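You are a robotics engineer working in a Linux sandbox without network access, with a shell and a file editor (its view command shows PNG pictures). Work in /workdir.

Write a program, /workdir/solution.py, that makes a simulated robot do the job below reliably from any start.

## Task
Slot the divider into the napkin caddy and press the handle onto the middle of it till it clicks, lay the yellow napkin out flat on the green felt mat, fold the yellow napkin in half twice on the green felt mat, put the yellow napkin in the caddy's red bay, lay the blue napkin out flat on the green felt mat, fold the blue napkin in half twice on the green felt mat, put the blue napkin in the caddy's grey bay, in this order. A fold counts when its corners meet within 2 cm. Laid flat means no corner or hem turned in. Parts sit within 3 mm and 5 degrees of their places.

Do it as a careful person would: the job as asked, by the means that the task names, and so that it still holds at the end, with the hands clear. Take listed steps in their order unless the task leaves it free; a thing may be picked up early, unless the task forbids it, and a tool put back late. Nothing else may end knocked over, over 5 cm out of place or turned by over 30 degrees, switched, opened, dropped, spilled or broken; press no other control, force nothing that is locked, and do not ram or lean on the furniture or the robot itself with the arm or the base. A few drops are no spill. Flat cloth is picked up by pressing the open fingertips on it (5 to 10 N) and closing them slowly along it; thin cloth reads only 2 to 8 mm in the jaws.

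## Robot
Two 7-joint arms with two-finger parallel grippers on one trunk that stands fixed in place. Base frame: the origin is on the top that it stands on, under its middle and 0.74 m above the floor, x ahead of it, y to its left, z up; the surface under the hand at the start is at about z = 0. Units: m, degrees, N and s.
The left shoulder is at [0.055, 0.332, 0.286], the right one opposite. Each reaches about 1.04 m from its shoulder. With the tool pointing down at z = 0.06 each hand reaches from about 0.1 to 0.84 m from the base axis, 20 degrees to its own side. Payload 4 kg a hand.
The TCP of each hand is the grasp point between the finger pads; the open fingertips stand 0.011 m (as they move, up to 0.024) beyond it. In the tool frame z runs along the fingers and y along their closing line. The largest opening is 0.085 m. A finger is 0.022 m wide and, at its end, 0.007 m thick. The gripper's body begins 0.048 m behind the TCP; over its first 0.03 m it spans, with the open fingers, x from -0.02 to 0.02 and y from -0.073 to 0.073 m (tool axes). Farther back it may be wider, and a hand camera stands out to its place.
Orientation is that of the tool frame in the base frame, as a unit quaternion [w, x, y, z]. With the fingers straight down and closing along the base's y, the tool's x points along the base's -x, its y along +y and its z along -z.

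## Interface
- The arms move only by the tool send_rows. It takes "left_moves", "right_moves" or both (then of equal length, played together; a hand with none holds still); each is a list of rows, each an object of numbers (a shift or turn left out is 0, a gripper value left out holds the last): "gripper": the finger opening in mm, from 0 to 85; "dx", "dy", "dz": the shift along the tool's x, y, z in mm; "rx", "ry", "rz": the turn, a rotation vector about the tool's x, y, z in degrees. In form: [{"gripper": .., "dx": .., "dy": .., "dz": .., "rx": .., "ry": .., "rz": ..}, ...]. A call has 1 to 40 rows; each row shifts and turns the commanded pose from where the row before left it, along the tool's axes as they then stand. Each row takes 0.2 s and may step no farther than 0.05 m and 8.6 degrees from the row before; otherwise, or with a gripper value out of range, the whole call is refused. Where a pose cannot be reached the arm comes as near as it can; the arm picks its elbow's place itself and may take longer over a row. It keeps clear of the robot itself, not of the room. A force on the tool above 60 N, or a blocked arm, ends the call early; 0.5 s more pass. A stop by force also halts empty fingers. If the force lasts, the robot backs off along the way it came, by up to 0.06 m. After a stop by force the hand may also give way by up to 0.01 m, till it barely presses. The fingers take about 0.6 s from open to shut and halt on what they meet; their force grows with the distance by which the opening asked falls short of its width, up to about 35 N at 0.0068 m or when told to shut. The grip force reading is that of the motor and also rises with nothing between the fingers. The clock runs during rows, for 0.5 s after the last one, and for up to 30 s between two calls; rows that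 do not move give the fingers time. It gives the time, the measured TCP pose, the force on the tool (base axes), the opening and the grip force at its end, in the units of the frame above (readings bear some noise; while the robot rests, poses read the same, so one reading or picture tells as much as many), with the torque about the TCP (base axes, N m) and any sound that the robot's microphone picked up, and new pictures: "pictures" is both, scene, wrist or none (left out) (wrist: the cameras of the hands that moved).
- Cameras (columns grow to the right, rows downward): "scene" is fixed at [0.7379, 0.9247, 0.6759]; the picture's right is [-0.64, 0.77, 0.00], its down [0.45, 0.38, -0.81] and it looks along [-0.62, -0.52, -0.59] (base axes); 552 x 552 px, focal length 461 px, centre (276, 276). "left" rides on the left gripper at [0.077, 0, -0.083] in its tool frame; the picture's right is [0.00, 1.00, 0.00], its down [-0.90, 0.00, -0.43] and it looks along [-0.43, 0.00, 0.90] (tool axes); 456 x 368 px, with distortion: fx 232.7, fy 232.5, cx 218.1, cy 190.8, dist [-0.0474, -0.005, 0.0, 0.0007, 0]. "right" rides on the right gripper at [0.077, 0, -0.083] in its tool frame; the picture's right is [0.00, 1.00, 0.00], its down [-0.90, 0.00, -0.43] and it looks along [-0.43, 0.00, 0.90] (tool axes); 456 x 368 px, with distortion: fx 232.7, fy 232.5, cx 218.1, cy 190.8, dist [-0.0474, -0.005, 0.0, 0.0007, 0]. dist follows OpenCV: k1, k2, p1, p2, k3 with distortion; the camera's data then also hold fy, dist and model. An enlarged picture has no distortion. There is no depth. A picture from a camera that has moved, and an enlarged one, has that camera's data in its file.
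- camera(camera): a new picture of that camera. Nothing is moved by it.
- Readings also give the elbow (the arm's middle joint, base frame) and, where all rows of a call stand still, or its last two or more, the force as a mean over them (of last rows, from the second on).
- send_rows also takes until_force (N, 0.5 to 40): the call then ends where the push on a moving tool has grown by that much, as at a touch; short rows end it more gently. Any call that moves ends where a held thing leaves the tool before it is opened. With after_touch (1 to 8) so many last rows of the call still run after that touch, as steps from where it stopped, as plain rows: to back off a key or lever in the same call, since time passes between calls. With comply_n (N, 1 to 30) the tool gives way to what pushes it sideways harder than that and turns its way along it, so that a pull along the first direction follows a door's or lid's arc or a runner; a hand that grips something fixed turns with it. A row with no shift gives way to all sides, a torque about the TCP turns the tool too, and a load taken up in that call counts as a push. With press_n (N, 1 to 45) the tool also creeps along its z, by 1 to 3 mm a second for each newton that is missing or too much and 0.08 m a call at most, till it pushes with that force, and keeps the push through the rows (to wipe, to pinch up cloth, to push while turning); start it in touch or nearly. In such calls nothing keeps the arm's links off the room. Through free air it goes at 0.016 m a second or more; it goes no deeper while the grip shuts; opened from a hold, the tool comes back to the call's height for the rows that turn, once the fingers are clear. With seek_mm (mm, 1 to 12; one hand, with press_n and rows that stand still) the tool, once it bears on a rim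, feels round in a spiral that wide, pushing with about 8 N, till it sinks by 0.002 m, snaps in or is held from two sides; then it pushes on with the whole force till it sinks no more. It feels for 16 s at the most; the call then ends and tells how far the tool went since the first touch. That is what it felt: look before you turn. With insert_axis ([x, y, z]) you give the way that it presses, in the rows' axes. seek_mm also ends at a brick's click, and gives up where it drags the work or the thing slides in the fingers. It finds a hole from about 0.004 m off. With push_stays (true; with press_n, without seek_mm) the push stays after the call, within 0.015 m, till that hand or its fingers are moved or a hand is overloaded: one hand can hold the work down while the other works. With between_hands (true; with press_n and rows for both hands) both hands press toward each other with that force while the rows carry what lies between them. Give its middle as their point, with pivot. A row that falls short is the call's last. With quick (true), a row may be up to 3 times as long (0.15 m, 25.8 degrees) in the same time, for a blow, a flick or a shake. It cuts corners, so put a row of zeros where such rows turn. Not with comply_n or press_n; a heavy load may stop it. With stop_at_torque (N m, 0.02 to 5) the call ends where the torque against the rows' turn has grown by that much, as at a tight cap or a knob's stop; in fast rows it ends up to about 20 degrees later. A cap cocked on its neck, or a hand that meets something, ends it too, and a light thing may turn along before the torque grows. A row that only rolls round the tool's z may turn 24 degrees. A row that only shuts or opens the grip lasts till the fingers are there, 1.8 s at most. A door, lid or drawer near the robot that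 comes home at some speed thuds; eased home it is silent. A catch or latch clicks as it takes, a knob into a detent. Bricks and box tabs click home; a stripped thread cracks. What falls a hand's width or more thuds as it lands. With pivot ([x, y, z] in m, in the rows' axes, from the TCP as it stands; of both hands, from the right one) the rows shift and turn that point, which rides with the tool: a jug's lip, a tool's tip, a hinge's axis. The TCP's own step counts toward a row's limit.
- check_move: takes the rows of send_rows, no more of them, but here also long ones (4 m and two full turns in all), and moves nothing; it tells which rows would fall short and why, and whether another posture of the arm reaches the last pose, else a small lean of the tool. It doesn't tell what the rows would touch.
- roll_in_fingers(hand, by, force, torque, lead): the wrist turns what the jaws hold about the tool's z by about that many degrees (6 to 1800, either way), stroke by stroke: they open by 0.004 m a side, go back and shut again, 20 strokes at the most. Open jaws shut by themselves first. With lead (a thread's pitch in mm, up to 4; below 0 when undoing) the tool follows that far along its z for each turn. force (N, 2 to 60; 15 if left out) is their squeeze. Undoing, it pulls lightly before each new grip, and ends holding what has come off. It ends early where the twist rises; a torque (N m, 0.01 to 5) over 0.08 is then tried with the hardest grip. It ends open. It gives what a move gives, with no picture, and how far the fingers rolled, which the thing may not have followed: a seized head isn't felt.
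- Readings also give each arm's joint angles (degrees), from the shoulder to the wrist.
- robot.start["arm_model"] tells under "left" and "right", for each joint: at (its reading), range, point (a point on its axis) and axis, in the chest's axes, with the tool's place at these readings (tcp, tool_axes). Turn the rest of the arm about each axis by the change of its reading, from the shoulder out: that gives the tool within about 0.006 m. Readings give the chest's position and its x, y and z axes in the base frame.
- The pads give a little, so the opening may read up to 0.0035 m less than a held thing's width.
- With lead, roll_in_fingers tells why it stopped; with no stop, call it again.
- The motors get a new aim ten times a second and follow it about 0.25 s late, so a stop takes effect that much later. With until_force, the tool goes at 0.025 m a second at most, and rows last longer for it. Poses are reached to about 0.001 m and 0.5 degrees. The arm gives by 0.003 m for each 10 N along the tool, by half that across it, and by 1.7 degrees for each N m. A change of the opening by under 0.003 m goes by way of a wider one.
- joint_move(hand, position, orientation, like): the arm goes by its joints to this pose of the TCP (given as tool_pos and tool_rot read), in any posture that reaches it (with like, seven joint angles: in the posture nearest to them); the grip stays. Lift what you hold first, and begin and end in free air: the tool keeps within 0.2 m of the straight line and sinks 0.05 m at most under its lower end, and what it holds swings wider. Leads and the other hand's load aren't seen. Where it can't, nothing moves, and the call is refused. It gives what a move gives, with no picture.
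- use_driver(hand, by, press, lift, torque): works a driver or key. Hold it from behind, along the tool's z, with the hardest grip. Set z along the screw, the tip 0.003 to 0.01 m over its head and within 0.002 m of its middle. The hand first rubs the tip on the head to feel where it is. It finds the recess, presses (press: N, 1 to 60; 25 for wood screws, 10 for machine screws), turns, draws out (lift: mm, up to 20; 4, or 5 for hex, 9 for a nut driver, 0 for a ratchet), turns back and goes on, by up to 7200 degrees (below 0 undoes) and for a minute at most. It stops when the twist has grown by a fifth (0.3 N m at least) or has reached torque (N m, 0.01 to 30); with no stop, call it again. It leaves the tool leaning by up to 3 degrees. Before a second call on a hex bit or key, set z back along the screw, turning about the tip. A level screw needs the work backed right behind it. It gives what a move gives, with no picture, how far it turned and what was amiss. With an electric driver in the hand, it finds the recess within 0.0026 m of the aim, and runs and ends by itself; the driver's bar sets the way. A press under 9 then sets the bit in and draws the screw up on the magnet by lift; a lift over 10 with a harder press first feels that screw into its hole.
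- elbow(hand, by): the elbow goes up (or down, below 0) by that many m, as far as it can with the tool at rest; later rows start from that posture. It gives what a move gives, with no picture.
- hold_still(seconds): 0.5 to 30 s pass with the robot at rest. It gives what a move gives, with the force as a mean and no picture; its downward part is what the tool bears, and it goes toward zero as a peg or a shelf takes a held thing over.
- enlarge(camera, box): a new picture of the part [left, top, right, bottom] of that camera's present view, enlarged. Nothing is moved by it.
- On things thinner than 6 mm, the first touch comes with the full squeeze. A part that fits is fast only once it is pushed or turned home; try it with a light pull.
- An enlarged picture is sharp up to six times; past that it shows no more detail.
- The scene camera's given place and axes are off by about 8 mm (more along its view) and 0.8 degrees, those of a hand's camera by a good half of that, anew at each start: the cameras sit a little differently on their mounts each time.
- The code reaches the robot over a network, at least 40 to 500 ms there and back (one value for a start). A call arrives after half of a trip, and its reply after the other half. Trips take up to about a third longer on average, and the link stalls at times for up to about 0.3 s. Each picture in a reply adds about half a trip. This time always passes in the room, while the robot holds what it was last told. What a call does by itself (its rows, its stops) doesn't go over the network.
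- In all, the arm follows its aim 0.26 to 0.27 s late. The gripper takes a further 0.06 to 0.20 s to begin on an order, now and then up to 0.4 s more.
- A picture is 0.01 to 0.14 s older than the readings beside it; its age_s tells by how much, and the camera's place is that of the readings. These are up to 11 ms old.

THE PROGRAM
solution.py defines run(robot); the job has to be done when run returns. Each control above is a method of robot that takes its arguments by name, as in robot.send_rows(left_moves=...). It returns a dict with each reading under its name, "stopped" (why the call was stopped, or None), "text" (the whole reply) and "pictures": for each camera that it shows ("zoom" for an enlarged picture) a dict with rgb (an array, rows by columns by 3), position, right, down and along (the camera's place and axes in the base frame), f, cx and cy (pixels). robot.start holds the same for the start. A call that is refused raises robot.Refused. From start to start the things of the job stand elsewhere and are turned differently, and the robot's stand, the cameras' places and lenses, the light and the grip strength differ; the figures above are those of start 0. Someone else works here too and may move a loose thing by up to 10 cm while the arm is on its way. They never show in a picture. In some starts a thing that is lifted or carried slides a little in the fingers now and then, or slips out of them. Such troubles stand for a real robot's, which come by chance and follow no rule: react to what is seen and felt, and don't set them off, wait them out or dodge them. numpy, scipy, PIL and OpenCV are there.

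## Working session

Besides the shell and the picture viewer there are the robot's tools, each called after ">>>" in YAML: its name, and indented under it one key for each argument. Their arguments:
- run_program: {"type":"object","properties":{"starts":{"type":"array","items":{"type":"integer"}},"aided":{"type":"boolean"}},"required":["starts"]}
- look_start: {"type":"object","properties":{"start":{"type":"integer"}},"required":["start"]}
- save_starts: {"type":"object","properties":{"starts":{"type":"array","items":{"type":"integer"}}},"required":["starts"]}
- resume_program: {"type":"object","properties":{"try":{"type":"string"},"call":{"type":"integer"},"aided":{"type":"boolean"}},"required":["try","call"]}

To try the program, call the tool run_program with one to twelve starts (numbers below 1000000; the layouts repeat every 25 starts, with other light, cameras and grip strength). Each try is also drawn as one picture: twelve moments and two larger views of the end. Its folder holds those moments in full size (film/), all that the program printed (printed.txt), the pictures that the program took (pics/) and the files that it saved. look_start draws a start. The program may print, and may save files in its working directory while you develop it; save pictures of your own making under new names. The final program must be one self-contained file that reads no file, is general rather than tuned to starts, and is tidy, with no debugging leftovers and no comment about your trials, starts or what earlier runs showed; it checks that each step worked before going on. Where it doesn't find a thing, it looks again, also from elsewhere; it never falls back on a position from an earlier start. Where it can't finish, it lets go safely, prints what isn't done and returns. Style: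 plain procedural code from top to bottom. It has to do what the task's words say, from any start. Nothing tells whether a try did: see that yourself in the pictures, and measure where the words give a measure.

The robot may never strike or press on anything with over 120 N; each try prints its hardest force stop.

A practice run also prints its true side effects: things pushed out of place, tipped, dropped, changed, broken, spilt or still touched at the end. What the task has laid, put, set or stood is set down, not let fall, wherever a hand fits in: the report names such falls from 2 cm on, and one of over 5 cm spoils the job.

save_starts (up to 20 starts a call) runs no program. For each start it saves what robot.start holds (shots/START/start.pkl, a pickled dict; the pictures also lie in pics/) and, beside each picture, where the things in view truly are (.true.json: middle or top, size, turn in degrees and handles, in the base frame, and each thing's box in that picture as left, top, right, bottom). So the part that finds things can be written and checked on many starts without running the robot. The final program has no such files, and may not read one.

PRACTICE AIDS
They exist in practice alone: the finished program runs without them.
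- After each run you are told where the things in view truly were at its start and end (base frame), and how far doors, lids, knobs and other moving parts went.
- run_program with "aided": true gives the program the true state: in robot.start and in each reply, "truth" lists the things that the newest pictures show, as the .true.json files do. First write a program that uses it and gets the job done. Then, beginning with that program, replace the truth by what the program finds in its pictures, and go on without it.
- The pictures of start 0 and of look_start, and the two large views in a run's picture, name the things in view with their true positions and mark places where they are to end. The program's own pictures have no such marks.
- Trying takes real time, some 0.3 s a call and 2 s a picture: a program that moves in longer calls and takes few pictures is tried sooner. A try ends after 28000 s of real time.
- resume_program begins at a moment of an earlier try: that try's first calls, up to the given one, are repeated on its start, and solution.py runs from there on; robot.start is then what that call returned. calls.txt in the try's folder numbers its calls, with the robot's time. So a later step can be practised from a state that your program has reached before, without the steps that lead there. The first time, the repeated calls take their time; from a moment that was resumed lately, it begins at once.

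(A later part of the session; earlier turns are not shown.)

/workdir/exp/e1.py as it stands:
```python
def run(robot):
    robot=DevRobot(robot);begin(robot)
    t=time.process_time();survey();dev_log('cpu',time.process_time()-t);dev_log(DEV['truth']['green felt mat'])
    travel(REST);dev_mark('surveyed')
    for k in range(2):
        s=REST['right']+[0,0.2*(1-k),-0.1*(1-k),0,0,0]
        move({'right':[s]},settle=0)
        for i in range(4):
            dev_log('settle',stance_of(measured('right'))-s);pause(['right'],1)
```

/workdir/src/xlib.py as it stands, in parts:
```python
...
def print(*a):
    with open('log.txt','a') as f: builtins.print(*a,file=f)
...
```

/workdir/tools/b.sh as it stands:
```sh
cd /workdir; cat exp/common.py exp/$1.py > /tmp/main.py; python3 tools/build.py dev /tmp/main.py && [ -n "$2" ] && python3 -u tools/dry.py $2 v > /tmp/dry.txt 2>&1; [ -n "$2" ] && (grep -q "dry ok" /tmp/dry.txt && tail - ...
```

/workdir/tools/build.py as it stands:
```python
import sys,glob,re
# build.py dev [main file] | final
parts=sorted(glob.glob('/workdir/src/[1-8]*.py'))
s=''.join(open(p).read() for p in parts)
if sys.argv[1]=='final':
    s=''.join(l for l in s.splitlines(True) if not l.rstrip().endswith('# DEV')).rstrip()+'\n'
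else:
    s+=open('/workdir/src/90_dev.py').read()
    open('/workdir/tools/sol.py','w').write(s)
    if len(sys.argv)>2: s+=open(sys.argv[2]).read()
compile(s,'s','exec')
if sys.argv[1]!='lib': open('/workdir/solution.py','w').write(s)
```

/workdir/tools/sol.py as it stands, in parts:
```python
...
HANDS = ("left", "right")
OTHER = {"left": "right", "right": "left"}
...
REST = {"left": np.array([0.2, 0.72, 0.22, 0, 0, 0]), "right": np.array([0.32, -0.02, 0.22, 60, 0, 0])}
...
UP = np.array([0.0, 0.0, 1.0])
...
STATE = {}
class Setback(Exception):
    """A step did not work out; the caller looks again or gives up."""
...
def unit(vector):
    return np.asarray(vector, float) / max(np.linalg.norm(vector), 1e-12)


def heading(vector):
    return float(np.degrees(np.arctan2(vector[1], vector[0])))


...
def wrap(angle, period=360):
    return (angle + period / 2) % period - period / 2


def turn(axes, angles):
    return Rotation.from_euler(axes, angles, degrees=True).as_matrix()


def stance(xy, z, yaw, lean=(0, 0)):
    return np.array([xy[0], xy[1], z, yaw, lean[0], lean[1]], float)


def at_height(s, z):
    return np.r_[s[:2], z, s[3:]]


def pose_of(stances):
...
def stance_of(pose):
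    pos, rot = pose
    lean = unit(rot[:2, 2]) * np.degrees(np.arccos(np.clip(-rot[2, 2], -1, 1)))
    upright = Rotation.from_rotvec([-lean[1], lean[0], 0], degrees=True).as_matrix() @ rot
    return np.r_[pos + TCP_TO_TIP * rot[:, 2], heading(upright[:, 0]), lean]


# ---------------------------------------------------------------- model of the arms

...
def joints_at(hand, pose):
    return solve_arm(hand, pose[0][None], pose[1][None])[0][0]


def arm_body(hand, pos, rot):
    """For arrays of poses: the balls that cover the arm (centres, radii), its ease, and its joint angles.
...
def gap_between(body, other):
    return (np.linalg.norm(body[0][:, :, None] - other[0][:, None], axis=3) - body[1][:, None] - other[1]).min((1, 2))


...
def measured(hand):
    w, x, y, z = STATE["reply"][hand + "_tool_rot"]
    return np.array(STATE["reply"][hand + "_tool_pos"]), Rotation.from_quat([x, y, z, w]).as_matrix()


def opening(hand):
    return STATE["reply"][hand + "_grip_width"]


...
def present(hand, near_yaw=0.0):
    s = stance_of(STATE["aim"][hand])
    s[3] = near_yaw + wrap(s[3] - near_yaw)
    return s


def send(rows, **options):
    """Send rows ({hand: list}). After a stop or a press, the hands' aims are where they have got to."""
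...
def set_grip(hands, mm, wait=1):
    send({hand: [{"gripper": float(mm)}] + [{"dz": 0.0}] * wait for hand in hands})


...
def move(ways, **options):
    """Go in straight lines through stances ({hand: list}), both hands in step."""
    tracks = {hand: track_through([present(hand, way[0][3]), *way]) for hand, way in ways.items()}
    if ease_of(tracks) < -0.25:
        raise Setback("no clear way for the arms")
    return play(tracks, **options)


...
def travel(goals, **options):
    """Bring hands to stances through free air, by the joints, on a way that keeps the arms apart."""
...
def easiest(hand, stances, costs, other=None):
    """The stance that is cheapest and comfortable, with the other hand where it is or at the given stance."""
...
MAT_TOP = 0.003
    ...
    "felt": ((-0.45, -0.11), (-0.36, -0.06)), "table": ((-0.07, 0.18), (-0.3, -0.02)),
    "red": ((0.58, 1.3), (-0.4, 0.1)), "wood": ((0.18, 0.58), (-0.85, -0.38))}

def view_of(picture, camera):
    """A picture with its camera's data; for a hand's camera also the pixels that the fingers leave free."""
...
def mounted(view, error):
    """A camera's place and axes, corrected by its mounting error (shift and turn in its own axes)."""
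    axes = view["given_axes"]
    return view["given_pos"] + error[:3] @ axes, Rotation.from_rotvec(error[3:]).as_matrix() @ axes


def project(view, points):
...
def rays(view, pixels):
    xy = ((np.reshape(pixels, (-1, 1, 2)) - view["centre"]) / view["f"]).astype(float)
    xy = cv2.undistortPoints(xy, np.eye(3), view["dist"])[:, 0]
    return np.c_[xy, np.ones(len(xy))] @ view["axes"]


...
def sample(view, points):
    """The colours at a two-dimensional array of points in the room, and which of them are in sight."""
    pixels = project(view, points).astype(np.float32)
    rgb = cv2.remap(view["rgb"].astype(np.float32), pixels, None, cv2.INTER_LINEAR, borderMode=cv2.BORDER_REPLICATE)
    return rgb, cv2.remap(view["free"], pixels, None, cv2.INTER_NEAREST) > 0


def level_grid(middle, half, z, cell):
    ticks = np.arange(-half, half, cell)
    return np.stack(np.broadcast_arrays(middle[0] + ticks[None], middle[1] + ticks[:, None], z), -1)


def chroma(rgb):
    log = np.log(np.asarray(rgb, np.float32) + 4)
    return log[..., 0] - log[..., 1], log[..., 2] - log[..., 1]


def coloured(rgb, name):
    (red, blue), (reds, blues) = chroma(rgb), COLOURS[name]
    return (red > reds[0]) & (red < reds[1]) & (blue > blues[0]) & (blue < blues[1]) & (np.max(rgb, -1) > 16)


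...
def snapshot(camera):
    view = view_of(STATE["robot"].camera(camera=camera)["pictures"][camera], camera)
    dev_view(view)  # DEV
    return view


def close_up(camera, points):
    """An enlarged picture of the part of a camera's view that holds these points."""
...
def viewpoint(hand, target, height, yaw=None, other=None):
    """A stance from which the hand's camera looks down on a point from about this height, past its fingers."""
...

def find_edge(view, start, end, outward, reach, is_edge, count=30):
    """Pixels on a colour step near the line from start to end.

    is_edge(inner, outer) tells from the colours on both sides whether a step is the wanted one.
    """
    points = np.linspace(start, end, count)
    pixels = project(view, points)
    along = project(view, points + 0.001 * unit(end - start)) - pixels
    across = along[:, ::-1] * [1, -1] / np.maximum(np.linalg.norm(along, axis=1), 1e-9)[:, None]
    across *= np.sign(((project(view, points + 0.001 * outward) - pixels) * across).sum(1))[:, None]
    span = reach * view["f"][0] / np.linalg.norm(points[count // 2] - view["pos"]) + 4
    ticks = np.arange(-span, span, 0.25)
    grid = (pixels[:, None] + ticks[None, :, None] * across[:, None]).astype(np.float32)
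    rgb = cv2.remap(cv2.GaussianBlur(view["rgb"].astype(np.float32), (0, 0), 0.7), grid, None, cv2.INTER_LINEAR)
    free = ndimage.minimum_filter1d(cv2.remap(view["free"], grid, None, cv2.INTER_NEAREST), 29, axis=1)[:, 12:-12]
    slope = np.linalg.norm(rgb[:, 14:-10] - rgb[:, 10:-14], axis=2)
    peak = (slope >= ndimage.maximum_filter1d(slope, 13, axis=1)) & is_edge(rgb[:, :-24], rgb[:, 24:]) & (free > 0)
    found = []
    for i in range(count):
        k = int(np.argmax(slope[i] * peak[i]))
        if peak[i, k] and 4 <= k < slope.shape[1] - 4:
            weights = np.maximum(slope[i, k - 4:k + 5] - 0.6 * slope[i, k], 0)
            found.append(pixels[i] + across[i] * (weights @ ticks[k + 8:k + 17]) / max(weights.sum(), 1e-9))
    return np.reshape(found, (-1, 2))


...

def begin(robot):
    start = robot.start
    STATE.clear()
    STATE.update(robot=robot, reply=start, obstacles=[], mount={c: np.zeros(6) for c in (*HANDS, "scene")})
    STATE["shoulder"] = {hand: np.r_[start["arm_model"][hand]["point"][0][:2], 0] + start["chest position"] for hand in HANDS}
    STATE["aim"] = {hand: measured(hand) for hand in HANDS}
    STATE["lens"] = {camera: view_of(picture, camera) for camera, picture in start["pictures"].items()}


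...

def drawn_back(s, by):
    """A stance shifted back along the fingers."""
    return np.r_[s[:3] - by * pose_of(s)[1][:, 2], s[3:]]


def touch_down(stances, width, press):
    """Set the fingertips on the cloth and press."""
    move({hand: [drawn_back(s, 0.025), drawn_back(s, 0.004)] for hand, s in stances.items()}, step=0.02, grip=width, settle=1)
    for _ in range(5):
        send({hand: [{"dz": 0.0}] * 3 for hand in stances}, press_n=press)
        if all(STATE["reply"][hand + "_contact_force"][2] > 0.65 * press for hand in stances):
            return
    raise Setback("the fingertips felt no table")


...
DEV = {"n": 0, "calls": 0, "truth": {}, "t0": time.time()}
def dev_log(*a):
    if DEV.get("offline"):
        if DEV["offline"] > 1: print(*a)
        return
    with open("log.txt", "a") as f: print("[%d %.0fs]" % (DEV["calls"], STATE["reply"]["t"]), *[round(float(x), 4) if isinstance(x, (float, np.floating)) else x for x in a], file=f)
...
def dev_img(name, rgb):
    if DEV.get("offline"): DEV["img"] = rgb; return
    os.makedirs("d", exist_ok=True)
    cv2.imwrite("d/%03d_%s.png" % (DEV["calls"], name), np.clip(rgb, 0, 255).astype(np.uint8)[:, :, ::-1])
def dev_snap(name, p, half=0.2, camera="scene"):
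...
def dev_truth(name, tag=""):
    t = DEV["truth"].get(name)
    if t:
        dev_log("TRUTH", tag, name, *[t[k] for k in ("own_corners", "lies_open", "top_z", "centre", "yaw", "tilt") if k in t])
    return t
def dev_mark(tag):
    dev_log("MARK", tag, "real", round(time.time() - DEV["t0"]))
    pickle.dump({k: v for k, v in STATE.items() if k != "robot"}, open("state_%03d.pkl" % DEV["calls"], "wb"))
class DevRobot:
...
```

```bash
cd /workdir && python3 - <<'E'
import json
print({tuple(t['size'])+(t['yaw'],) for n in range(25) for t in json.load(open(f'/workdir/shots/{n}/pics/000_scene.true.json'))['things'] if t['name']=='green felt mat'})
print({(t['name'],)+tuple(t['size']) for n in list(range(28))+[50,51] for t in json.load(open(f'/workdir/shots/{n}/pics/000_scene.true.json'))['things'] if 'caddy' in t['name']})
s=open('src/20_vision.py').read()
a=s.index("def find_edge(")
b=s.index("def begin(robot)")
new='''def find_shape(view, layers, near, half, period=360, cell=0.003):
    """The place and turn at which a pattern of colours fits the picture best, as a pose, and its score.

    Each layer is (colour, height, rectangles). A rectangle is (x, y, half length, half width, weight)
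    and covers those before it.
    """
    size = max(np.hypot(abs(x) + a, abs(y) + b) for _, _, rectangles in layers for x, y, a, b, _ in rectangles)
    masks = []
    for colour, z, _ in layers:
        rgb, seen = sample(view, level_grid(near, half + size, z, cell))
        masks.append((coloured(cv2.GaussianBlur(rgb, (0, 0), 0.6), colour) & seen).astype(np.float32))
    best = None, -np.inf
    for angle in range(0, period, 3):
        local = level_grid((0, 0), size, 0, cell) @ turn("z", angle)
        total, most = 0, 0
        for mask, (_, _, rectangles) in zip(masks, layers):
            pattern = np.zeros(local.shape[:2], np.float32)
            for x, y, a, b, weight in rectangles:
                pattern[(np.abs(local[..., 0] - x) < a) & (np.abs(local[..., 1] - y) < b)] = weight
            total, most = total + cv2.matchTemplate(mask, pattern, cv2.TM_CCORR), most + pattern[pattern > 0].sum()
        _, score, _, at = cv2.minMaxLoc(total / most)
        if score > best[1]:
            best = (np.r_[np.asarray(near[:2]) - half + np.array(at) * cell, 0], turn("z", angle)), score
    return best


def find_edge(view, start, end, outward, is_edge, reach):
    """Pixels on a colour step near the line from start to end, and how many were looked for.

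    is_edge(inner, outer) tells from the colours on both sides whether a step is the wanted one.
    """
    count = int(np.clip(np.linalg.norm(end - start) / 0.004, 10, 40))
    points = np.linspace(start, end, count)
    pixels = project(view, points)
    along = project(view, points + 0.001 * unit(end - start)) - pixels
    across = along[:, ::-1] * [1, -1] / np.maximum(np.linalg.norm(along, axis=1), 1e-9)[:, None]
    across *= np.sign(((project(view, points + 0.001 * outward) - pixels) * across).sum(1))[:, None]
    span = min(reach * view["f"][0] / np.linalg.norm(points[count // 2] - view["pos"]), 120) + 5
    ticks = np.arange(-span, span, 0.25)
    grid = (pixels[:, None] + ticks[None, :, None] * across[:, None]).astype(np.float32)
    rgb = cv2.remap(cv2.GaussianBlur(view["rgb"].astype(np.float32), (0, 0), 0.7), grid, None, cv2.INTER_LINEAR)
    free = ndimage.minimum_filter1d(cv2.remap(view["free"], grid, None, cv2.INTER_NEAREST), 29, axis=1)[:, 12:-12]
    slope = np.linalg.norm(rgb[:, 14:-10] - rgb[:, 10:-14], axis=2)
    peak = (slope >= ndimage.maximum_filter1d(slope, 13, axis=1)) & is_edge(rgb[:, :-24], rgb[:, 24:]) & (free > 0)
    found = []
    for i in range(count):
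        k = int(np.argmax(slope[i] * peak[i]))
        if peak[i, k] and 4 <= k < slope.shape[1] - 4:
            weights = np.maximum(slope[i, k - 4:k + 5] - 0.6 * slope[i, k], 0)
            found.append(pixels[i] + across[i] * (weights @ ticks[k + 8:k + 17]) / max(weights.sum(), 1e-9))
    return np.reshape(found, (-1, 2)), count


def box_outline(half, eye, is_edge):
    """The edges (start, end, outward, is_edge) that outline a box as seen from a point, all in the box's axes."""
    edges, axes = [], np.eye(3)
    for i, j, k in ((0, 1, 2), (1, 2, 0), (2, 0, 1)):
        for a, b in ((1, 1), (1, -1), (-1, 1), (-1, -1)):
            if (a * eye[i] > half[i]) != (b * eye[j] > half[j]) and half[k] > 0.008:
                outward, along = a * axes[i] + b * axes[j], axes[k] * (half[k] - 0.004)
                edges.append((outward * half - along, outward * half + along, outward, is_edge))
    return edges


def fit_things(views, things, reaches, calibrate=False):
    """Adjust the poses of things till their edges agree with the pictures; with calibrate, the cameras' mounts too.

    A thing is (edges_of, pose, freedom): edges_of(eye) lists its edges in its own axes, and freedom tells how far
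    it may shift and turn in them. Gives each thing's pose with the share of its edges that was found in place.
    """
    cameras = list(STATE["mount"]) if calibrate else []
    spread = np.array([np.r_[free[:3], np.radians(free[3:])] for _, _, free in things]
                      + [[0.008] * 3 + [0.014] * 3 if c == "scene" else [0.004] * 3 + [0.008] * 3 for c in cameras])

    def poses_of(x):
        change = np.zeros(spread.shape)
        change[spread > 0] = x * spread[spread > 0]
        STATE["mount"].update(zip(cameras, change[len(things):]))
        for view in views:
            view["pos"], view["axes"] = mounted(view, STATE["mount"][view["camera"]])
        return [joined(pose, (c[:3], Rotation.from_rotvec(c[3:]).as_matrix())) for (_, pose, _), c in zip(things, change)]

    def misses(poses):
        for index, view, line, sights, _ in seen:
            start, end = poses[index][0] + line @ poses[index][1].T - view["pos"]
            yield sights @ view["axes"] @ unit(np.cross(start, end)) * min(view["f"][0], 700)

    x = np.zeros((spread > 0).sum())
    for reach in reaches:
        seen = []
        for index, (middle, axes) in enumerate(poses_of(x)):
            for view in views:
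                for start, end, outward, is_edge in things[index][0]((view["pos"] - middle) @ axes):
                    pixels, count = find_edge(view, middle + axes @ start, middle + axes @ end, axes @ outward, is_edge, reach)
                    sights = rays(view, pixels) @ view["axes"].T if len(pixels) > 2 else np.zeros((0, 3))
                    seen.append((index, view, np.array([start, end]), sights / np.linalg.norm(sights, axis=1)[:, None], count))
        x = least_squares(lambda x: np.concatenate([*misses(poses_of(x)), 0.3 * x]), x, f_scale=0.5, max_nfev=25,
                          loss="soft_l1" if reach == reaches[0] else "cauchy").x
    poses, tally = poses_of(x), np.zeros((len(things), 2))
    for entry, miss in zip(seen, misses(poses)):
        tally[entry[0]] += (np.abs(miss) < 1.2).sum(), entry[4]
    DEV["seen"] = seen, list(misses(poses))  # DEV
    return list(zip(poses, tally[:, 0] / np.maximum(tally[:, 1], 1)))


'''
open('src/20_vision.py','w').write(s[:a]+new)
s=open('src/10_core.py').read()
s=s.replace('''def stance(xy''','''def joined(pose, inner):
    """The pose that is given as inner in the axes of pose."""
    return pose[0] + pose[1] @ inner[0], pose[1] @ inner[1]


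def inverse(pose):
    return -pose[1].T @ pose[0], pose[1].T


def stance(xy''',1)
open('src/10_core.py','w').write(s)
E
cat > src/30_survey.py <<'E'
# ---------------------------------------------------------------- finding the mat and the caddy's parts

# Half sizes. The caddy's x points to its red bay; the divider's and the handle's z point up when they are in place.
MAT_HALF = np.array([0.183, 0.173, MAT_TOP / 2])
CADDY_HALF = np.array([0.185, 0.095, 0.02])
DIVIDER_HALF = np.array([0.107, 0.0035, 0.035])
HANDLE_HALF = np.array([0.045, 0.011, 0.011])
BAY_HALF, BAY_MIDDLE, FLOOR, RIM = 0.0875, 0.0905, 0.006, 0.04
LYING = (0.02, 0.02, 0, 0, 0, 10)


def felt_ends(inner, outer):
    return coloured(inner, "felt") & coloured(outer, "table") & (outer.sum(-1) > 1.5 * inner.sum(-1))


def wood_ends(inner, outer):
    return coloured(inner, "wood") & (coloured(outer, "table") | coloured(outer, "felt") | coloured(outer, "red"))


def brown_ends(inner, outer):
    return coloured(inner, "brown") & ~coloured(outer, "brown")


def mat_edges(eye):
    return box_outline(MAT_HALF, eye, felt_ends)


def divider_edges(eye):
    return box_outline(DIVIDER_HALF, eye, wood_ends)


def handle_edges(eye):
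    return box_outline(HANDLE_HALF, eye, brown_ends)


def caddy_edges(eye):
    """The caddy's outline, and the lines where its walls hide or meet the bays' floors."""
    edges, inside = box_outline(CADDY_HALF, eye, wood_ends), CADDY_HALF - 0.007
    for outward in np.array([[1, 0, 0], [-1, 0, 0], [0, 1, 0], [0, -1, 0]]):
        middle, along = outward * inside, np.cross(UP, outward) * (inside - 0.012)
        middle[2] = (RIM if (eye - middle) @ outward > 0 else FLOOR) - CADDY_HALF[2]
        edges.append((middle - along, middle + along, -outward, wood_ends))
    return edges


def rough_mat(view):
    a, b, _ = MAT_HALF
    pose, score = find_shape(view, [("felt", MAT_TOP, [(0, 0, a + 0.03, b + 0.03, -1), (0, 0, a, b, 1)])], (0.2, 0.35), 0.35, 90, 0.005)
    return (pose[0] + MAT_HALF * UP, turn("z", wrap(heading(pose[1][:, 0]), 90))) if score > 0.4 else None


def rough_caddy(view):
    a, b, _ = CADDY_HALF
    rim = [(0, 0, a + 0.04, b + 0.04, -0.4), (0, 0, a + 0.02, b + 0.02, 0), (0, 0, a, b, 1), (0, 0, a - 0.009, b - 0.009, 0)]
    floor = [(0, 0, a + 0.03, b + 0.03, -0.3), (BAY_MIDDLE, 0, BAY_HALF, BAY_HALF, 0.3)]
    pose, score = find_shape(view, [("wood", RIM, rim), ("red", FLOOR, floor)], STATE["mat"][0], 0.45, cell=0.004)
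    dev_log("rough caddy", pose[0], heading(pose[1][:, 0]), score)  # DEV
    return (pose[0] + CADDY_HALF * UP, pose[1]) if score > 0.4 else None


def look_down(hand, target, height, yaw=None):
    """A picture from above a point, with the other hand out of the way."""
    aside = REST[OTHER[hand]]
    travel({hand: viewpoint(hand, target, height, yaw, aside), OTHER[hand]: aside}, settle=4, grip=85)
    return snapshot(hand)


def search(rough, view, places, name):
    """Find a thing roughly in a picture, or else in pictures from above other places."""
    pose = rough(view)
    for place in places:
        if pose is None:
            pose = rough(look_down("left", place, 0.48))
    if pose is None:
        raise Setback(f"the {name} is not in sight")
    return pose


def note_caddy(pose):
    """Keep the caddy's pose, and the room that it takes up once it is put together."""
    STATE["caddy"] = pose
    STATE["obstacles"] = [(pose[0] + z * UP, pose[1], np.array(half)) for z, half in (
        (0, CADDY_HALF), (0.021, DIVIDER_HALF[[1, 0, 2]]), (0.055, HANDLE_HALF[[1, 0, 2]]))]


def survey():
    """Find the mat and the caddy, and calibrate the cameras on their edges."""
    travel(REST, grip=85)
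    views = [snapshot("scene")]
    STATE["mat"] = search(rough_mat, views[0], [(0.27, 0.4), (0.3, 0.2), (0.25, 0.6)], "green mat")
    middle = STATE["mat"][0][:2]
    caddy = search(rough_caddy, views[0], middle + np.array([[0, 0.3], [-0.15, 0.3], [0.1, -0.2]]), "caddy")
    for hand, target, height, yaw in (("right", middle, 0.42, 150), ("right", middle, 0.36, 70), ("right", middle + (0.06, -0.06), 0.3, -20),
                                      ("left", middle, 0.46, -90), ("left", middle + (0.1, 0.08), 0.28, -45), ("left", caddy[0], 0.34, -90),
                                      ("left", middle + (0.05, 0.1), 0.42, 10), ("left", caddy[0], 0.3, 90), ("left", middle + (0.03, 0.1), 0.42, 170)):
        views.append(look_down(hand, target, height, yaw))
    (mat, mat_share), (caddy, caddy_share) = fit_things(
        views, [(mat_edges, STATE["mat"], LYING), (caddy_edges, caddy, LYING)], (0.035, 0.012, 0.004), calibrate=True)
    dev_log("survey", mat[0], mat_share, caddy[0], heading(caddy[1][:, 0]), caddy_share)  # DEV
    if min(mat_share, caddy_share) < 0.12:
        raise Setback("the pictures do not agree on the mat and the caddy")
    STATE["mat"] = mat
    note_caddy(caddy)


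def begin(robot):
    start = robot.start
    STATE.clear()
    STATE.update(robot=robot, reply=start, obstacles=[], mount={c: np.zeros(6) for c in (*HANDS, "scene")})
    STATE["shoulder"] = {hand: np.r_[start["arm_model"][hand]["point"][0][:2], 0] + start["chest position"] for hand in HANDS}
    STATE["aim"] = {hand: measured(hand) for hand in HANDS}
    STATE["lens"] = {camera: view_of(picture, camera) for camera, picture in start["pictures"].items()}


E
sed -i 's/"wood": ((0.18, 0.58), (-0.85, -0.38))}/"wood": ((0.18, 0.6), (-1.2, -0.38)), "brown": ((0.15, 0.58), (-0.7, -0.1))}/' src/20_vision.py
python3 tools/build.py lib; cat > tools/off.py <<'E'
import sys,pickle,glob,json,time;sys.path.insert(0,'/workdir/tools')
from sol import *
DEV['offline']=1
def load(n):
    class R: start=pickle.load(open(f'/workdir/shots/{n}/start.pkl','rb'))
    begin(R)
    T={}
    for c in ('scene','left','right'):
        for t in json.load(open(f'/workdir/shots/{n}/pics/000_{c}.true.json'))['things']: T[t['name']]=t
    STATE['mat']=(np.r_[T['green felt mat']['top'][:2],0.0015],np.eye(3))
    c=T['napkin caddy'];note_caddy((np.array(c['centre']),turn('z',c['yaw']-90)))
    STATE['aim']={h:pose_of(REST[h]) for h in HANDS}
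    return T
def views(run,pat='*'): return [pickle.load(open(f,'rb')) for f in sorted(glob.glob(f'/workdir/runs/{run}/v/{pat}.pkl'))]
def state(run,i=-1): STATE.update(pickle.load(open(sorted(glob.glob(f'/workdir/runs/{run}/state_*.pkl'))[i],'rb')))
E
cat > /tmp/t.py <<'E'
import sys;sys.path.insert(0,'/workdir/tools')
from off import *
for n in list(range(28))+[50,51]:
    T=load(n);c=STATE['caddy'];m=STATE['mat'];v=STATE['lens']['scene'];t=time.time()
    pm=rough_mat(v);pc=rough_caddy(v)
    print(n,((pm[0]-m[0])*1e3).round()[:2],round(heading(pm[1][:,0])),pc and (((pc[0]-c[0])*1e3).round()[:2],round(wrap(heading(pc[1][:,0])-heading(c[1][:,0])))),round(time.time()-t,1),end=' | ')
for r in ('029_start0','029_start9','029_start7','029_start3'):
    state(r);V=views(r);T=V[-1]['truth']
    for v in (V[-8],V[-5],V[-2]):
        h=np.array(T['caddy handle']['centre']);d=np.array(T['caddy divider']['centre']);c=np.array(T['napkin caddy']['centre']);A=turn('z',T['napkin caddy']['yaw']-90)
        P=np.array([[h+[0,0,.011],h+[0.011,0,0],h+[0.04,0,-.011],d+[0,0,.003],c+A@[-.03,0,-.014],c+A@[.1,.088,0],c+A@[.1,-.088,0],c+A@[.1,.13,-.02]]])
        rgb,_=sample(dict(v,rgb=cv2.blur(v['rgb'],(3,3))),P);print('\n',v['id'],*['%.2f,%.2f/%d'%(a,b,g) for a,b,g in zip(chroma(rgb)[0][0],chroma(rgb)[1][0],rgb[0,:,0])],end='')
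E
python3 /tmp/t.py
```

```text
{(0.346, 0.366, 90.0)}
{('caddy handle', 0.09, 0.022, 0.022), ('napkin caddy', 0.19, 0.37, 0.04), ('caddy divider', 0.214, 0.007, 0.07), ("caddy's red bay", 0.176, 0.174), ("caddy's grey bay", 0.176, 0.174)}
0 [  0. -10.] 0 (array([ 2., -4.]), 0) 0.5 | 1 [15. 15.] 0 (array([25., 13.]), 0) 0.5 | 2 [10. 15.] 0 (array([18., 10.]), 0) 0.4 | 3 [20. -5.] 0 (array([28., -6.]), 0) 0.4 | 4 [-5.  5.] 0 (array([-4.,  6.]), 2) 0.4 | 5 [ -5. -15.] 0 (array([  9., -18.]), 2) 0.4 | 6 [15.  5.] 0 (array([21.,  0.]), 0) 0.4 | 7 [-25. -10.] 0 (array([-26., -18.]), 2) 0.4 | 8 [-25.   0.] 0 (array([-17.,  -5.]), -1) 0.4 | 9 [-15.   5.] 0 (array([-6.,  4.]), -1) 0.4 | 10 [15.  5.] 0 (array([16.,  2.]), 0) 0.4 | 11 [ -5. -10.] 0 (array([  1., -15.]), 1) 0.4 | 12 [20. -5.] 0 (array([ 34., -11.]), 1) 0.4 | 13 [-10.   5.] 0 (array([-3.,  5.]), 1) 0.4 | 14 [-10. -15.] 0 (array([-12.,  -9.]), -1) 0.4 | 15 [10. 10.] 0 (array([17.,  9.]), 0) 0.4 | 16 [-20.   5.] 3 (array([-24.,  -5.]), 4) 0.4 | 17 [10.  0.] 0 (array([13., -8.]), 4) 0.4 | 18 [ -5. -10.] 0 (array([  2., -12.]), 0) 0.4 | 19 [5. 0.] 0 (array([ 6., -2.]), 2) 0.4 | 20 [-10. -20.] 0 (array([ -6., -22.]), 0) 0.4 | 21 [  0. -10.] 0 (array([ 10., -13.]), 2) 0.4 | 22 [  5. -15.] 0 (array([  3., -32.]), 0) 0.4 | 23 [ -5. -10.] 0 (array([  7., -14.]), 1) 0.4 | 24 [-10.  -5.] 0 (array([ -2., -10.]), 1) 0.4 | 25 [0. 5.] 0 (array([6., 8.]), 0) 0.4 | 26 [10.  0.] 0 (array([17., -7.]), 0) 0.4 | 27 [ -5. -15.] 0 (array([ -2., -14.]), 0) 0.4 | 50 [-10.  -5.] 0 (array([-2., -8.]), 0) 0.5 | 51 [-5.  0.] 0 (array([1., 1.]), 0) 0.5 | 
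 020_left_run 0.32,-0.36/51 0.50,-0.24/42 0.82,-0.23/89 0.31,-0.58/133 0.07,-0.15/71 0.50,-0.77/47 0.39,-0.59/72 -0.22,-0.28/32
 023_left_dev_snap 0.32,-0.36/54 0.73,-0.34/45 0.79,-0.23/94 0.87,-0.20/100 0.85,-0.21/101 0.90,-0.32/50 0.89,-0.24/64 0.50,-0.85/53
 026_scene_dev_snap 0.32,-0.37/58 0.76,-0.64/32 0.79,-0.23/104 0.36,-0.63/122 0.37,-0.63/120 0.88,-0.28/49 0.84,-0.25/70 0.51,-0.86/43
 020_left_run 0.27,-0.28/66 0.39,-0.26/63 0.79,-0.16/103 0.32,-0.57/146 0.06,-0.14/85 0.37,-0.55/75 0.50,-0.68/68 0.10,-0.29/144
 023_left_dev_snap 0.26,-0.30/70 0.27,-0.30/65 0.76,-0.16/111 0.84,-0.19/115 0.78,-0.17/116 0.73,-0.18/96 0.82,-0.27/73 0.77,-0.18/93
 026_scene_dev_snap 0.37,-0.49/48 0.91,-0.41/26 0.79,-0.16/93 0.06,-0.13/75 0.08,-0.14/74 0.78,-0.23/81 0.81,-0.25/76 0.77,-0.19/82
 020_left_run 0.22,-0.28/67 0.30,-0.22/63 0.73,-0.10/106 0.27,-0.49/140 0.00,-0.09/83 0.34,-0.51/73 0.44,-0.62/62 0.05,-0.25/129
 023_left_dev_snap 0.23,-0.25/64 0.22,-0.25/58 0.74,-0.13/103 0.76,-0.15/109 0.78,-0.12/110 0.67,-0.14/86 0.81,-0.18/64 0.74,-0.14/75
 026_scene_dev_snap 0.34,-0.34/59 0.77,-0.41/34 0.73,-0.15/101 0.01,-0.08/80 0.02,-0.09/81 0.69,-0.15/82 0.31,-0.53/118 0.70,-0.17/88
 020_left_run 0.29,-0.27/71 0.33,-0.26/66 0.77,-0.15/110 0.33,-0.54/145 0.08,-0.12/85 0.38,-0.51/82 0.50,-0.62/69 0.09,-0.27/160
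 023_left_dev_snap 0.29,-0.29/71 0.26,-0.27/66 0.77,-0.14/111 0.88,-0.15/116 0.81,-0.18/117 0.72,-0.18/97 0.87,-0.23/74 0.76,-0.17/92
 026_scene_dev_snap 0.36,-0.37/64 0.78,-0.50/40 0.77,-0.16/113 0.07,-0.11/86 0.07,-0.11/86 0.83,-0.16/79 0.37,-0.60/138 0.78,-0.17/94
```

```bash
cd /workdir && cat > src/40_caddy.py <<'E'
# ---------------------------------------------------------------- putting the caddy together

# The parts' places in the caddy's axes, and the tool's poses on them in their own.
DIVIDER_SEAT = np.array([0, 0, FLOOR + DIVIDER_HALF[2] - CADDY_HALF[2]]), turn("z", 90)
HANDLE_SEAT = np.array([0, 0, 0.054]), turn("z", 90)
BY_THE_END = np.array([-0.096, 0, 0]), np.array([[0, 0, 1], [0, -1, 0], [1, 0, 0]])
BY_THE_TOP = np.array([0, 0, 0.032]), np.diag([1, -1, -1])
ROUND_THE_HANDLE = np.array([0, 0, 0.016]), np.diag([1, -1, -1])
HALF_TURN = np.zeros(3), turn("z", 180)


def corners_of(pose, half):
    return pose[0] + (np.array(list(np.ndindex(2, 2, 2))) * 2 - 1) * half @ pose[1].T


def across_the_width(divider):
    """The tool's pose, in the divider's axes, that grasps the lying divider from above without touching the table."""
    down = -np.sign(divider[1][2, 1])
    return np.array([0, -down * max(0.004, MAT_TOP + 0.0185 - divider[0][2]), 0]), turn("x", -90 * down)


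def either_way(pose):
    return [stance_of(pose), stance_of(joined(pose, HALF_TURN))]


def refind_caddy(views):
    """Measure the caddy anew; look for it if it is no longer where it was."""
    (pose, share), = fit_things(views, [(caddy_edges, STATE["caddy"], LYING)], (0.008, 0.003))
    dev_log("refind", pose[0], heading(pose[1][:, 0]), share)  # DEV
    if share < 0.25 or np.linalg.norm(pose[0] - STATE["caddy"][0]) > 0.004:
        scene = snapshot("scene")
        pose = rough_caddy(scene)
        if pose is None:
            raise Setback("the caddy is not in sight")
        (pose, share), = fit_things(views + [scene], [(caddy_edges, pose, LYING)], (0.015, 0.006, 0.003))
    note_caddy(pose)


def rough_divider(view):
    a, thick, b = DIVIDER_HALF
    for z in (RIM, MAT_TOP):
        pose, score = find_shape(view, [("wood", z + 2 * thick, [(0, 0, a + 0.02, b + 0.02, -0.6), (0, 0, a, b, 1)])],
                                 STATE["mat"][0] + (0, 0.1, 0), 0.36, 180)
        over_caddy = (np.abs(joined(inverse(STATE["caddy"]), pose)[0]) < CADDY_HALF)[:2].all()
        dev_log("rough divider", pose[0], heading(pose[1][:, 0]), score)  # DEV
        if score > 0.55 and over_caddy == (z == RIM):
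            return pose[0] + (z + thick) * UP, pose[1] @ turn("x", 90)
    return None


def rough_handle(view):
    a, b, high = HANDLE_HALF
    pose, score = find_shape(view, [("brown", FLOOR + 2 * high, [(0, 0, a + 0.02, b + 0.02, -0.4), (0, 0, a + 0.004, b + 0.004, 0), (0, 0, a - 0.002, b - 0.002, 1)])],
                             STATE["caddy"][0] - (0, 0.06, 0), 0.22, 180, 0.002)
    dev_log("rough handle", pose[0], heading(pose[1][:, 0]), score)  # DEV
    return (pose[0] + (FLOOR + high) * UP, pose[1]) if score > 0.5 else None


def find_divider():
    """The pose of the lying divider, with its z pointing away from the notches."""
    places = [STATE["caddy"][0], STATE["mat"][0]]
    pose = search(rough_divider, snapshot("scene"), places, "divider")
    look_down("left", pose[0], 0.29)
    views = [close_up(camera, corners_of(pose, DIVIDER_HALF + 0.03)) for camera in ("left", "scene")]
    (pose, share), = fit_things(views, [(divider_edges, pose, (0.02, 0, 0.02, 0, 10, 0))], (0.015, 0.006, 0.003))
    dev_fit("divider", views, pose, share)  # DEV
    if share < 0.3:
        raise Setback("the divider is not where it was seen")

    def contrast(side):
        points = np.array([[[end * x, 0, side * z] for x in np.linspace(0.081, 0.102, 22)] for end in (1, -1) for z in (0.023, 0.026, 0.029)])
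        return sample(views[0], pose[0] + DIVIDER_HALF[1] * UP + points @ pose[1].T)[0].std(1).sum()

    dev_log("notches", contrast(-1), contrast(1))  # DEV
    return pose if contrast(-1) > contrast(1) else (pose[0], pose[1] @ turn("y", 180))


def find_handle():
    pose = search(rough_handle, look_down("left", STATE["caddy"][0], 0.36), [STATE["caddy"][0], STATE["mat"][0]], "handle")
    look_down("left", pose[0], 0.25, heading(pose[1][:, 0] * -np.sign(pose[1][1, 0])))
    views = [close_up("left", corners_of(pose, HANDLE_HALF + 0.03))]
    (pose, share), = fit_things(views, [(handle_edges, pose, LYING)], (0.008, 0.003))
    dev_fit("handle", views, pose, share)  # DEV
    if share < 0.3:
        raise Setback("the handle is not where it was seen")
    return pose


def shut_on(hand, thickness, name):
    set_grip([hand], 0, wait=2)
    if not -0.0045 < opening(hand) - thickness < 0.002:
        raise Setback(f"the {hand} hand did not get hold of the {name}")


def pick_up(name, thing, half, grasp, width, thickness):
    """Grasp a part (edges_of, pose, freedom) from above with the left hand and lift it. Gives its pose in the tool's axes."""
    options = either_way(joined(thing[1], grasp))
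    above = easiest("left", [drawn_back(s, 0.115 - s[2]) for s in options], [0, 0])
    low = min(options, key=lambda s: abs(wrap(s[3] - above[3])))
    travel({"left": above}, grip=width)
    move({"left": [drawn_back(low, 0.035)]}, step=0.025, settle=3)
    (seen, share), = fit_things([snapshot("left"), close_up("scene", corners_of(thing[1], half + 0.03))], [thing], (0.006, 0.003))
    dev_log("before the grasp", seen[0] - thing[1][0], share)  # DEV
    if share < 0.15 or np.abs(corners_of(seen, half) - corners_of(thing[1], half)).max() > 0.005:
        raise Setback(f"the {name} has been moved")
    if move({"left": [low]}, step=0.005, until_force=10):
        raise Setback(f"the fingers met something beside the {name}")
    shut_on("left", thickness, name)
    held = joined(inverse(measured("left")), thing[1])
    move({"left": [drawn_back(low, 0.02)]}, step=0.01, settle=0)
    return held[0] * [1, 0, 1], held[1].round()


def turn_upright(held):
    """Pass the divider to the right hand and back, low over the mat, so that the left one holds its top edge."""
    best = np.inf, None
    for x, y, swing, tilt in ((x, y, swing, tilt) for x in (0.3, 0.34) for y in (0.34, 0.4) for swing in (90, 70) for tilt in (25, 35)):
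        upright = np.array([x, y, 0.075 + 0.0013 * tilt]), turn("ZY", (swing, tilt))
        for ends, roll, right_flip, left_flip in np.ndindex(2, 2, 2, 2):
            flat = upright[0], upright[1] @ turn("x", 90 - 180 * roll)
            first = stance_of(joined(flat, inverse(joined(held, HALF_TURN) if ends else held)))
            if np.hypot(*first[4:]) > 60:
                continue
            taken, turned = (either_way(joined(pose, BY_THE_END))[right_flip] for pose in (flat, upright))
            turned[3] = taken[3] + wrap(turned[3] - taken[3])
            last = either_way(joined(upright, BY_THE_TOP))[left_flip]
            left = arm_body("left", *pose_of([first, drawn_back(first, 0.09), drawn_back(last, 0.06), last]))
            right = arm_body("right", *pose_of([taken, (taken + turned) / 2, turned, turned]))
            ease = min(left[2].min(), right[2].min(), (gap_between(left, right).min() - 0.008) / 0.025)
            rolls = np.abs(np.diff([joints_at("left", STATE["aim"]["left"])[5], *left[3][:, 5]])).sum() + np.abs(np.diff(right[3][:, 5])).sum()
            cost = 5 * max(0, 1 - ease) + rolls / 300 + tilt / 100 + 0.3 * right_flip
            if cost < best[0]:
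                best = cost, (first, taken, turned, last)
    first, taken, turned, last = best[1]
    dev_log("hand-over", best)  # DEV
    move({"left": [at_height(present("left"), 0.1)]}, settle=0)
    travel({"left": first, "right": drawn_back(taken, 0.1)}, step=0.03)
    set_grip(["right"], 40, wait=0)
    move({"right": [taken]}, step=0.02, settle=3)
    dev_snap("take", first[:3], 0.15); dev_truth("caddy divider")  # DEV
    shut_on("right", 2 * DIVIDER_HALF[1], "divider")
    set_grip(["left"], 85)
    move({"left": [drawn_back(first, 0.09)]}, step=0.025, settle=0)
    move({"right": [turned]})
    travel({"left": drawn_back(last, 0.06)}, grip=40)
    move({"left": [last]}, step=0.015, settle=3)
    dev_snap("give", first[:3], 0.15); dev_truth("caddy divider")  # DEV
    shut_on("left", 2 * DIVIDER_HALF[1], "divider")
    set_grip(["right"], 40)
    move({"right": [drawn_back(turned, 0.09)]}, step=0.025, settle=0)
    return inverse(BY_THE_TOP)


def hold_over(seat, held, height, near_yaw):
    """The left hand's stance that holds a part this high over its seat."""
    options = [stance_of(joined(joined(STATE["caddy"], place), inverse(held))) for place in (seat, joined(seat, HALF_TURN))]
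    return min(options, key=lambda s: abs(wrap(s[3] - near_yaw))) + np.r_[height * UP, 0, 0, 0]


def measure_held(edges_of, half, held):
    """Look at the caddy and at the part in the left hand, which may have slid between the pads."""
    caddy = close_up("scene", corners_of(STATE["caddy"], CADDY_HALF + 0.03))
    wrist = snapshot("left")
    refind_caddy([caddy, wrist])
    pose = joined(measured("left"), held)
    views = [wrist, close_up("scene", corners_of(pose, half + 0.03))]
    (pose, share), = fit_things(views, [(edges_of, pose, (0.004, 0, 0.004, 0, 3, 0))], (0.012, 0.005, 0.002))
    dev_fit("held", views, pose, share); dev_log("expected", joined(measured("left"), held)[0])  # DEV
    return joined(inverse(measured("left")), pose)


def slot_divider():
    divider = find_divider()
    held = turn_upright(pick_up("divider", (divider_edges, divider, (0.01, 0, 0.01, 0, 5, 0)), DIVIDER_HALF, across_the_width(divider), 85, 2 * DIVIDER_HALF[2]))
    high = easiest("left", [hold_over(DIVIDER_SEAT, held, 0.075, yaw) for yaw in (90, -90)], [0, 0], REST["right"])
    move({"left": [at_height(present("left"), 0.16)]}, settle=0)
    travel({"left": at_height(high, 0.15), "right": REST["right"]}, step=0.03, settle=0)
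    move({"left": [hold_over(DIVIDER_SEAT, held, 0.052, high[3])]}, step=0.02, settle=4)
    dev_mark("hover")  # DEV
    measure_held(divider_edges, DIVIDER_HALF, held)
    dev_truth("caddy divider")  # DEV
    move({"left": [hold_over(DIVIDER_SEAT, held, 0.039, high[3])]}, step=0.01, settle=3)
    seat = hold_over(DIVIDER_SEAT, held, 0, high[3])
    move({"left": [seat - [0, 0, 0.003, 0, 0, 0]]}, step=0.003, until_force=8)
    if stance_of(measured("left"))[2] > seat[2] + 0.003:
        send({"left": [{"dz": 0.0}] * 3}, press_n=15, seek_mm=4)
    dev_snap("seated", seat[:3], 0.15); dev_truth("caddy divider")  # DEV
    set_grip(["left"], 30)
    move({"left": [at_height(seat, 0.13)]}, step=0.025, settle=0)


def press_handle():
    handle = find_handle()
    held = pick_up("handle", (handle_edges, handle, LYING), HANDLE_HALF, ROUND_THE_HANDLE, 42, 2 * HANDLE_HALF[1])
    move({"left": [at_height(present("left"), 0.115)]}, step=0.03, settle=0)
    high = easiest("left", [hold_over(HANDLE_SEAT, held, 0.05, yaw) for yaw in (90, -90)], [0, 0])
    travel({"left": high}, settle=0)
    move({"left": [hold_over(HANDLE_SEAT, held, 0.03, high[3])]}, step=0.02, settle=4)
    dev_mark("hover2")  # DEV
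    measure_held(handle_edges, HANDLE_HALF, held)
    dev_truth("caddy handle")  # DEV
    move({"left": [hold_over(HANDLE_SEAT, held, 0.018, high[3])]}, step=0.01, settle=3)
    seat = hold_over(HANDLE_SEAT, held, 0, high[3])
    move({"left": [seat - [0, 0, 0.003, 0, 0, 0]]}, step=0.002, until_force=6)
    for force in (10, 20, 32):
        send({"left": [{"dz": 0.0}] * 6}, press_n=force)
        dev_snap("pressed", seat[:3], 0.08); dev_truth("caddy handle"); dev_log(STATE["reply"]["text"][-200:])  # DEV
    set_grip(["left"], 42)
    move({"left": [at_height(seat, 0.14)]}, step=0.025, settle=0)


E
cat >> src/90_dev.py <<'E'
def dev_fit(name, views, pose, share):
    dev_log("fit", name, pose[0], round(heading(pose[1][:, 0]), 2), "tilt", round(np.degrees(pose[1][2, 0]), 2), round(share, 2))
    for j, v in enumerate(views):
        im = np.clip(v["rgb"] * 1.3, 0, 255).astype(np.uint8)
        for (i, w, line, sights, count), miss in zip(*DEV["seen"]):
            if w is v:
                a, b = project(v, pose[0] + line @ pose[1].T)
                for u in (a, b): cv2.circle(im, tuple(int(round(x)) for x in u), 2, (0, 128, 255), 1)
                for u, m in zip(project(v, v["pos"] + sights @ v["axes"]), miss):
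                    cv2.circle(im, tuple(int(round(x)) for x in u), 1, (0, 255, 0) if abs(m) < 1.2 else (255, 0, 255), -1)
        dev_img("fit%s%d" % (name, j), im)
E
python3 - <<'E'
s=open('/workdir/src/50_cloth.py').read()
a=s.index('def drawn_back');b=s.index('def touch_down')
f=s[a:b];open('/workdir/src/50_cloth.py','w').write(s[:a]+s[b:])
c=open('/workdir/src/10_core.py').read()
c=c.replace('# ---------------------------------------------------------------- model of the arms',f+'# ---------------------------------------------------------------- model of the arms')
open('/workdir/src/10_core.py','w').write(c)
E
cat > exp/c2.py <<'E'
def run(robot):
    robot=DevRobot(robot);begin(robot)
    try:
        survey();dev_mark('survey');dev_truth('napkin caddy')
        slot_divider();dev_mark('divider');press_handle();dev_mark('handle')
    except Exception: dev_log(traceback.format_exc())
E
bash tools/b.sh c2; python3 tools/build.py lib; cat > /tmp/t.py <<'E'
import sys;sys.path.insert(0,'/workdir/tools')
from off import *
import sol
DEV['offline']=2
for r in ('029_start0','029_start9','029_start7','029_start3'):
    state(r);V=views(r);T=V[-1]['truth'];STATE['mount']={c:np.zeros(6) for c in STATE['mount']}
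    STATE['mat']=rough_mat(V[0]);c=rough_caddy(V[0]);t=time.time()
    (m,ms),(c,cs)=fit_things(V[:10],[(mat_edges,STATE['mat'],LYING),(caddy_edges,c,LYING)],(0.035,0.012,0.004),True)
    print(m[0],ms,c[0],heading(c[1][:,0]),cs,T['napkin caddy']['centre'],T['napkin caddy']['yaw'],time.time()-t);note_caddy(c)
    d=rough_divider(V[0]);h=rough_handle(V[9])
    (d,s),=fit_things([V[10],V[-1]],[(divider_edges,d,(0.02,0,0.02,0,10,0))],(0.015,0.006,0.003));print(d[0],s,T['caddy divider']['centre'])
    (d,s),=fit_things([V[12]],[(handle_edges,h,LYING)],(0.008,0.003));print(d[0],s,T['caddy handle']['centre'])
    (d,s),=fit_things([V[10],V[-1]],[(caddy_edges,c,LYING)],(0.008,0.003));print(d[0],s)
    print([(e[1]['camera'][0],tuple((e[2].mean(0)*1e3).round().astype(int).tolist()),len(m),round(float(np.median(m)),1)) for e,m in zip(*DEV['seen']) if len(m)>8])
E
python3 /tmp/t.py
```

```text
rough caddy [0.176 0.666 0.   ] -177.00000000000003 0.8325130939483643
[0.2503 0.375  0.0015] 0.6175 [0.1729 0.6674 0.02  ] -177.04257762417416 0.34221556886227544 [0.174, 0.669, 0.02] -87.0 3.208420991897583
rough divider [0.265 0.673 0.   ] 92.99999999999999 0.8429513573646545
rough handle [0.0869 0.6634 0.    ] 102.0 1.0
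[0.2585 0.6716 0.0435] 0.4909090909090909 [0.259, 0.673, 0.044]
[0.0861 0.664  0.017 ] 0.375 [0.084, 0.664, 0.017]
[0.1732 0.6676 0.02  ] 0.5787037037037037
[('l', (0, 95, 20), 29, 1.2), ('l', (0, -95, 20), 24, -0.5), ('l', (-185, 0, 20), 14, 0.2), ('l', (178, 0, -14), 17, -1.3), ('l', (-178, 0, -14), 37, 0.3), ('l', (0, 88, -14), 26, -0.5), ('l', (0, -88, -14), 26, -0.0), ('s', (185, -95, 0), 10, 0.0), ('s', (0, 95, 20), 26, 0.2), ('s', (0, -95, -20), 26, -0.1), ('s', (185, 0, 20), 38, 0.1), ('s', (-185, 0, -20), 17, 0.7), ('s', (178, 0, -14), 37, 0.3), ('s', (-178, 0, 20), 32, 0.1), ('s', (0, 88, -14), 23, 0.1), ('s', (0, -88, 20), 22, -0.2)]
rough caddy [0.139 0.732 0.   ] 0.0 0.5621700882911682
[0.1999 0.4257 0.0015] 0.625625 [0.1422 0.7299 0.02  ] 1.1560750779889852 0.3404191616766467 [0.144, 0.731, 0.02] 91.0 3.326063632965088
rough divider [0.272 0.854 0.   ] 156.0 0.7340949773788452
rough divider [0.239 0.881 0.   ] 156.0 0.7256765365600586
rough handle [0.2322 0.7319 0.    ] 99.0 1.0
[0.2365 0.8563 0.0065] 0.2545454545454545 [0.059, 0.729, 0.044]
[0.2387 0.7329 0.017 ] 0.4125 [0.234, 0.733, 0.017]
[0.1426 0.7305 0.02  ] 0.5401234567901234
[('l', (0, 95, 20), 22, 0.3), ('l', (0, -95, 20), 28, -1.1), ('l', (185, 0, 20), 15, -0.2), ('l', (178, 0, -14), 33, 0.3), ('l', (-178, 0, -14), 18, -1.7), ('l', (0, 88, -14), 25, 0.0), ('l', (0, -88, -14), 28, -0.6), ('s', (-185, -95, 0), 10, -0.1), ('s', (0, -95, -20), 40, -0.0), ('s', (-185, 0, 20), 40, -0.0), ('s', (185, 0, -20), 40, -0.8), ('s', (178, 0, 20), 33, 0.1), ('s', (0, 88, -14), 23, -0.4), ('s', (0, -88, 20), 20, 0.5)]
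rough caddy [0.231 0.643 0.   ] 6.000000000000001 0.7531355619430542
[0.2507 0.3759 0.0015] 0.545625 [0.2569 0.6627 0.02  ] 3.630519520737902 0.40843373493975904 [0.258, 0.663, 0.02] 94.0 3.7868199348449707
rough divider [0.177 0.651 0.   ] 96.00000000000001 0.8069584965705872
rough handle [0.3469 0.6687 0.    ] 102.0 1.0
[0.1729 0.6574 0.0435] 0.6590909090909091 [0.173, 0.658, 0.044]
[0.3463 0.6691 0.017 ] 0.3625 [0.348, 0.669, 0.017]
[0.2573 0.6629 0.02  ] 0.7070552147239264
[('l', (0, 95, 20), 26, 0.4), ('l', (0, -95, 20), 27, -0.4), ('l', (185, 0, 20), 12, 0.0), ('l', (-185, 0, 20), 17, 1.5), ('l', (178, 0, -14), 35, 0.4), ('l', (-178, 0, -14), 33, -1.0), ('l', (0, 88, -14), 27, -0.1), ('l', (0, -88, -14), 28, 0.0), ('s', (-185, -95, 0), 10, 0.1), ('s', (0, 95, 20), 29, 0.0), ('s', (0, -95, -20), 40, -0.1), ('s', (-185, 0, 20), 36, -0.0), ('s', (185, 0, -20), 40, -0.6), ('s', (178, 0, 20), 35, -0.1), ('s', (-178, 0, -14), 36, 0.4), ('s', (0, 88, -14), 27, 0.4), ('s', (0, -88, 20), 24, 0.4)]
rough caddy [0.244 0.718 0.   ] 0.0 0.6583113670349121
[0.251  0.4256 0.0015] 0.63875 [0.2157 0.7246 0.02  ] -0.2748521970486015 0.3358433734939759 [0.216, 0.725, 0.02] 90.0 3.70515775680542
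rough divider [0.138 0.709 0.   ] 87.0 0.7244898080825806
rough handle [0.3057 0.7246 0.    ] 99.0 1.0
[0.1318 0.7136 0.0435] 0.4772727272727273 [0.131, 0.726, 0.044]
[0.3122 0.7265 0.017 ] 0.4625 [0.306, 0.725, 0.017]
[0.216  0.7251 0.02  ] 0.5771604938271605
[('l', (0, 95, 20), 23, 0.5), ('l', (0, -95, 20), 29, -0.6), ('l', (185, 0, 20), 17, -0.3), ('l', (178, 0, -14), 34, 0.2), ('l', (-178, 0, -14), 15, -1.4), ('l', (0, 88, -14), 25, -0.1), ('l', (0, -88, -14), 28, -0.3), ('s', (-185, -95, 0), 10, 0.2), ('s', (0, -95, -20), 38, -0.0), ('s', (-185, 0, 20), 38, 0.3), ('s', (185, 0, -20), 23, -0.9), ('s', (178, 0, 20), 30, -0.0), ('s', (-178, 0, -14), 34, 0.3), ('s', (0, 88, -14), 25, -0.2), ('s', (0, -88, 20), 22, 0.6)]
```

```bash
cd /workdir && cat > /tmp/t.py <<'E'
import sys;sys.path.insert(0,'/workdir/tools')
from off import *
import sol
ims=[];sol.dev_img=lambda n,im: ims.append(cv2.resize(im,(460,400)))
for r in ('029_start9','029_start3'):
    state(r);V=views(r);T=V[-1]['truth']
    P=lambda n,k=np.eye(3):(np.array(T[n]['centre'])+[0.002,0.002,0],turn('z',T[n]['yaw'])@k)
    (d,s),=fit_things([V[10],V[-1]],[(divider_edges,P('caddy divider',turn('x',90)),(0.02,0,0.02,0,10,0))],(0.015,0.006,0.003));dev_fit('',[V[10],V[-1]],d,s)
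    (d,s),=fit_things([V[12]],[(handle_edges,P('caddy handle'),LYING)],(0.008,0.003));dev_fit('',[V[12]],d,s)
cv2.imwrite('view/a.png',np.vstack([np.hstack(ims[:3]),np.hstack(ims[3:])])[:,:,::-1])
E
python3 /tmp/t.py
```

```text
(no output)
```

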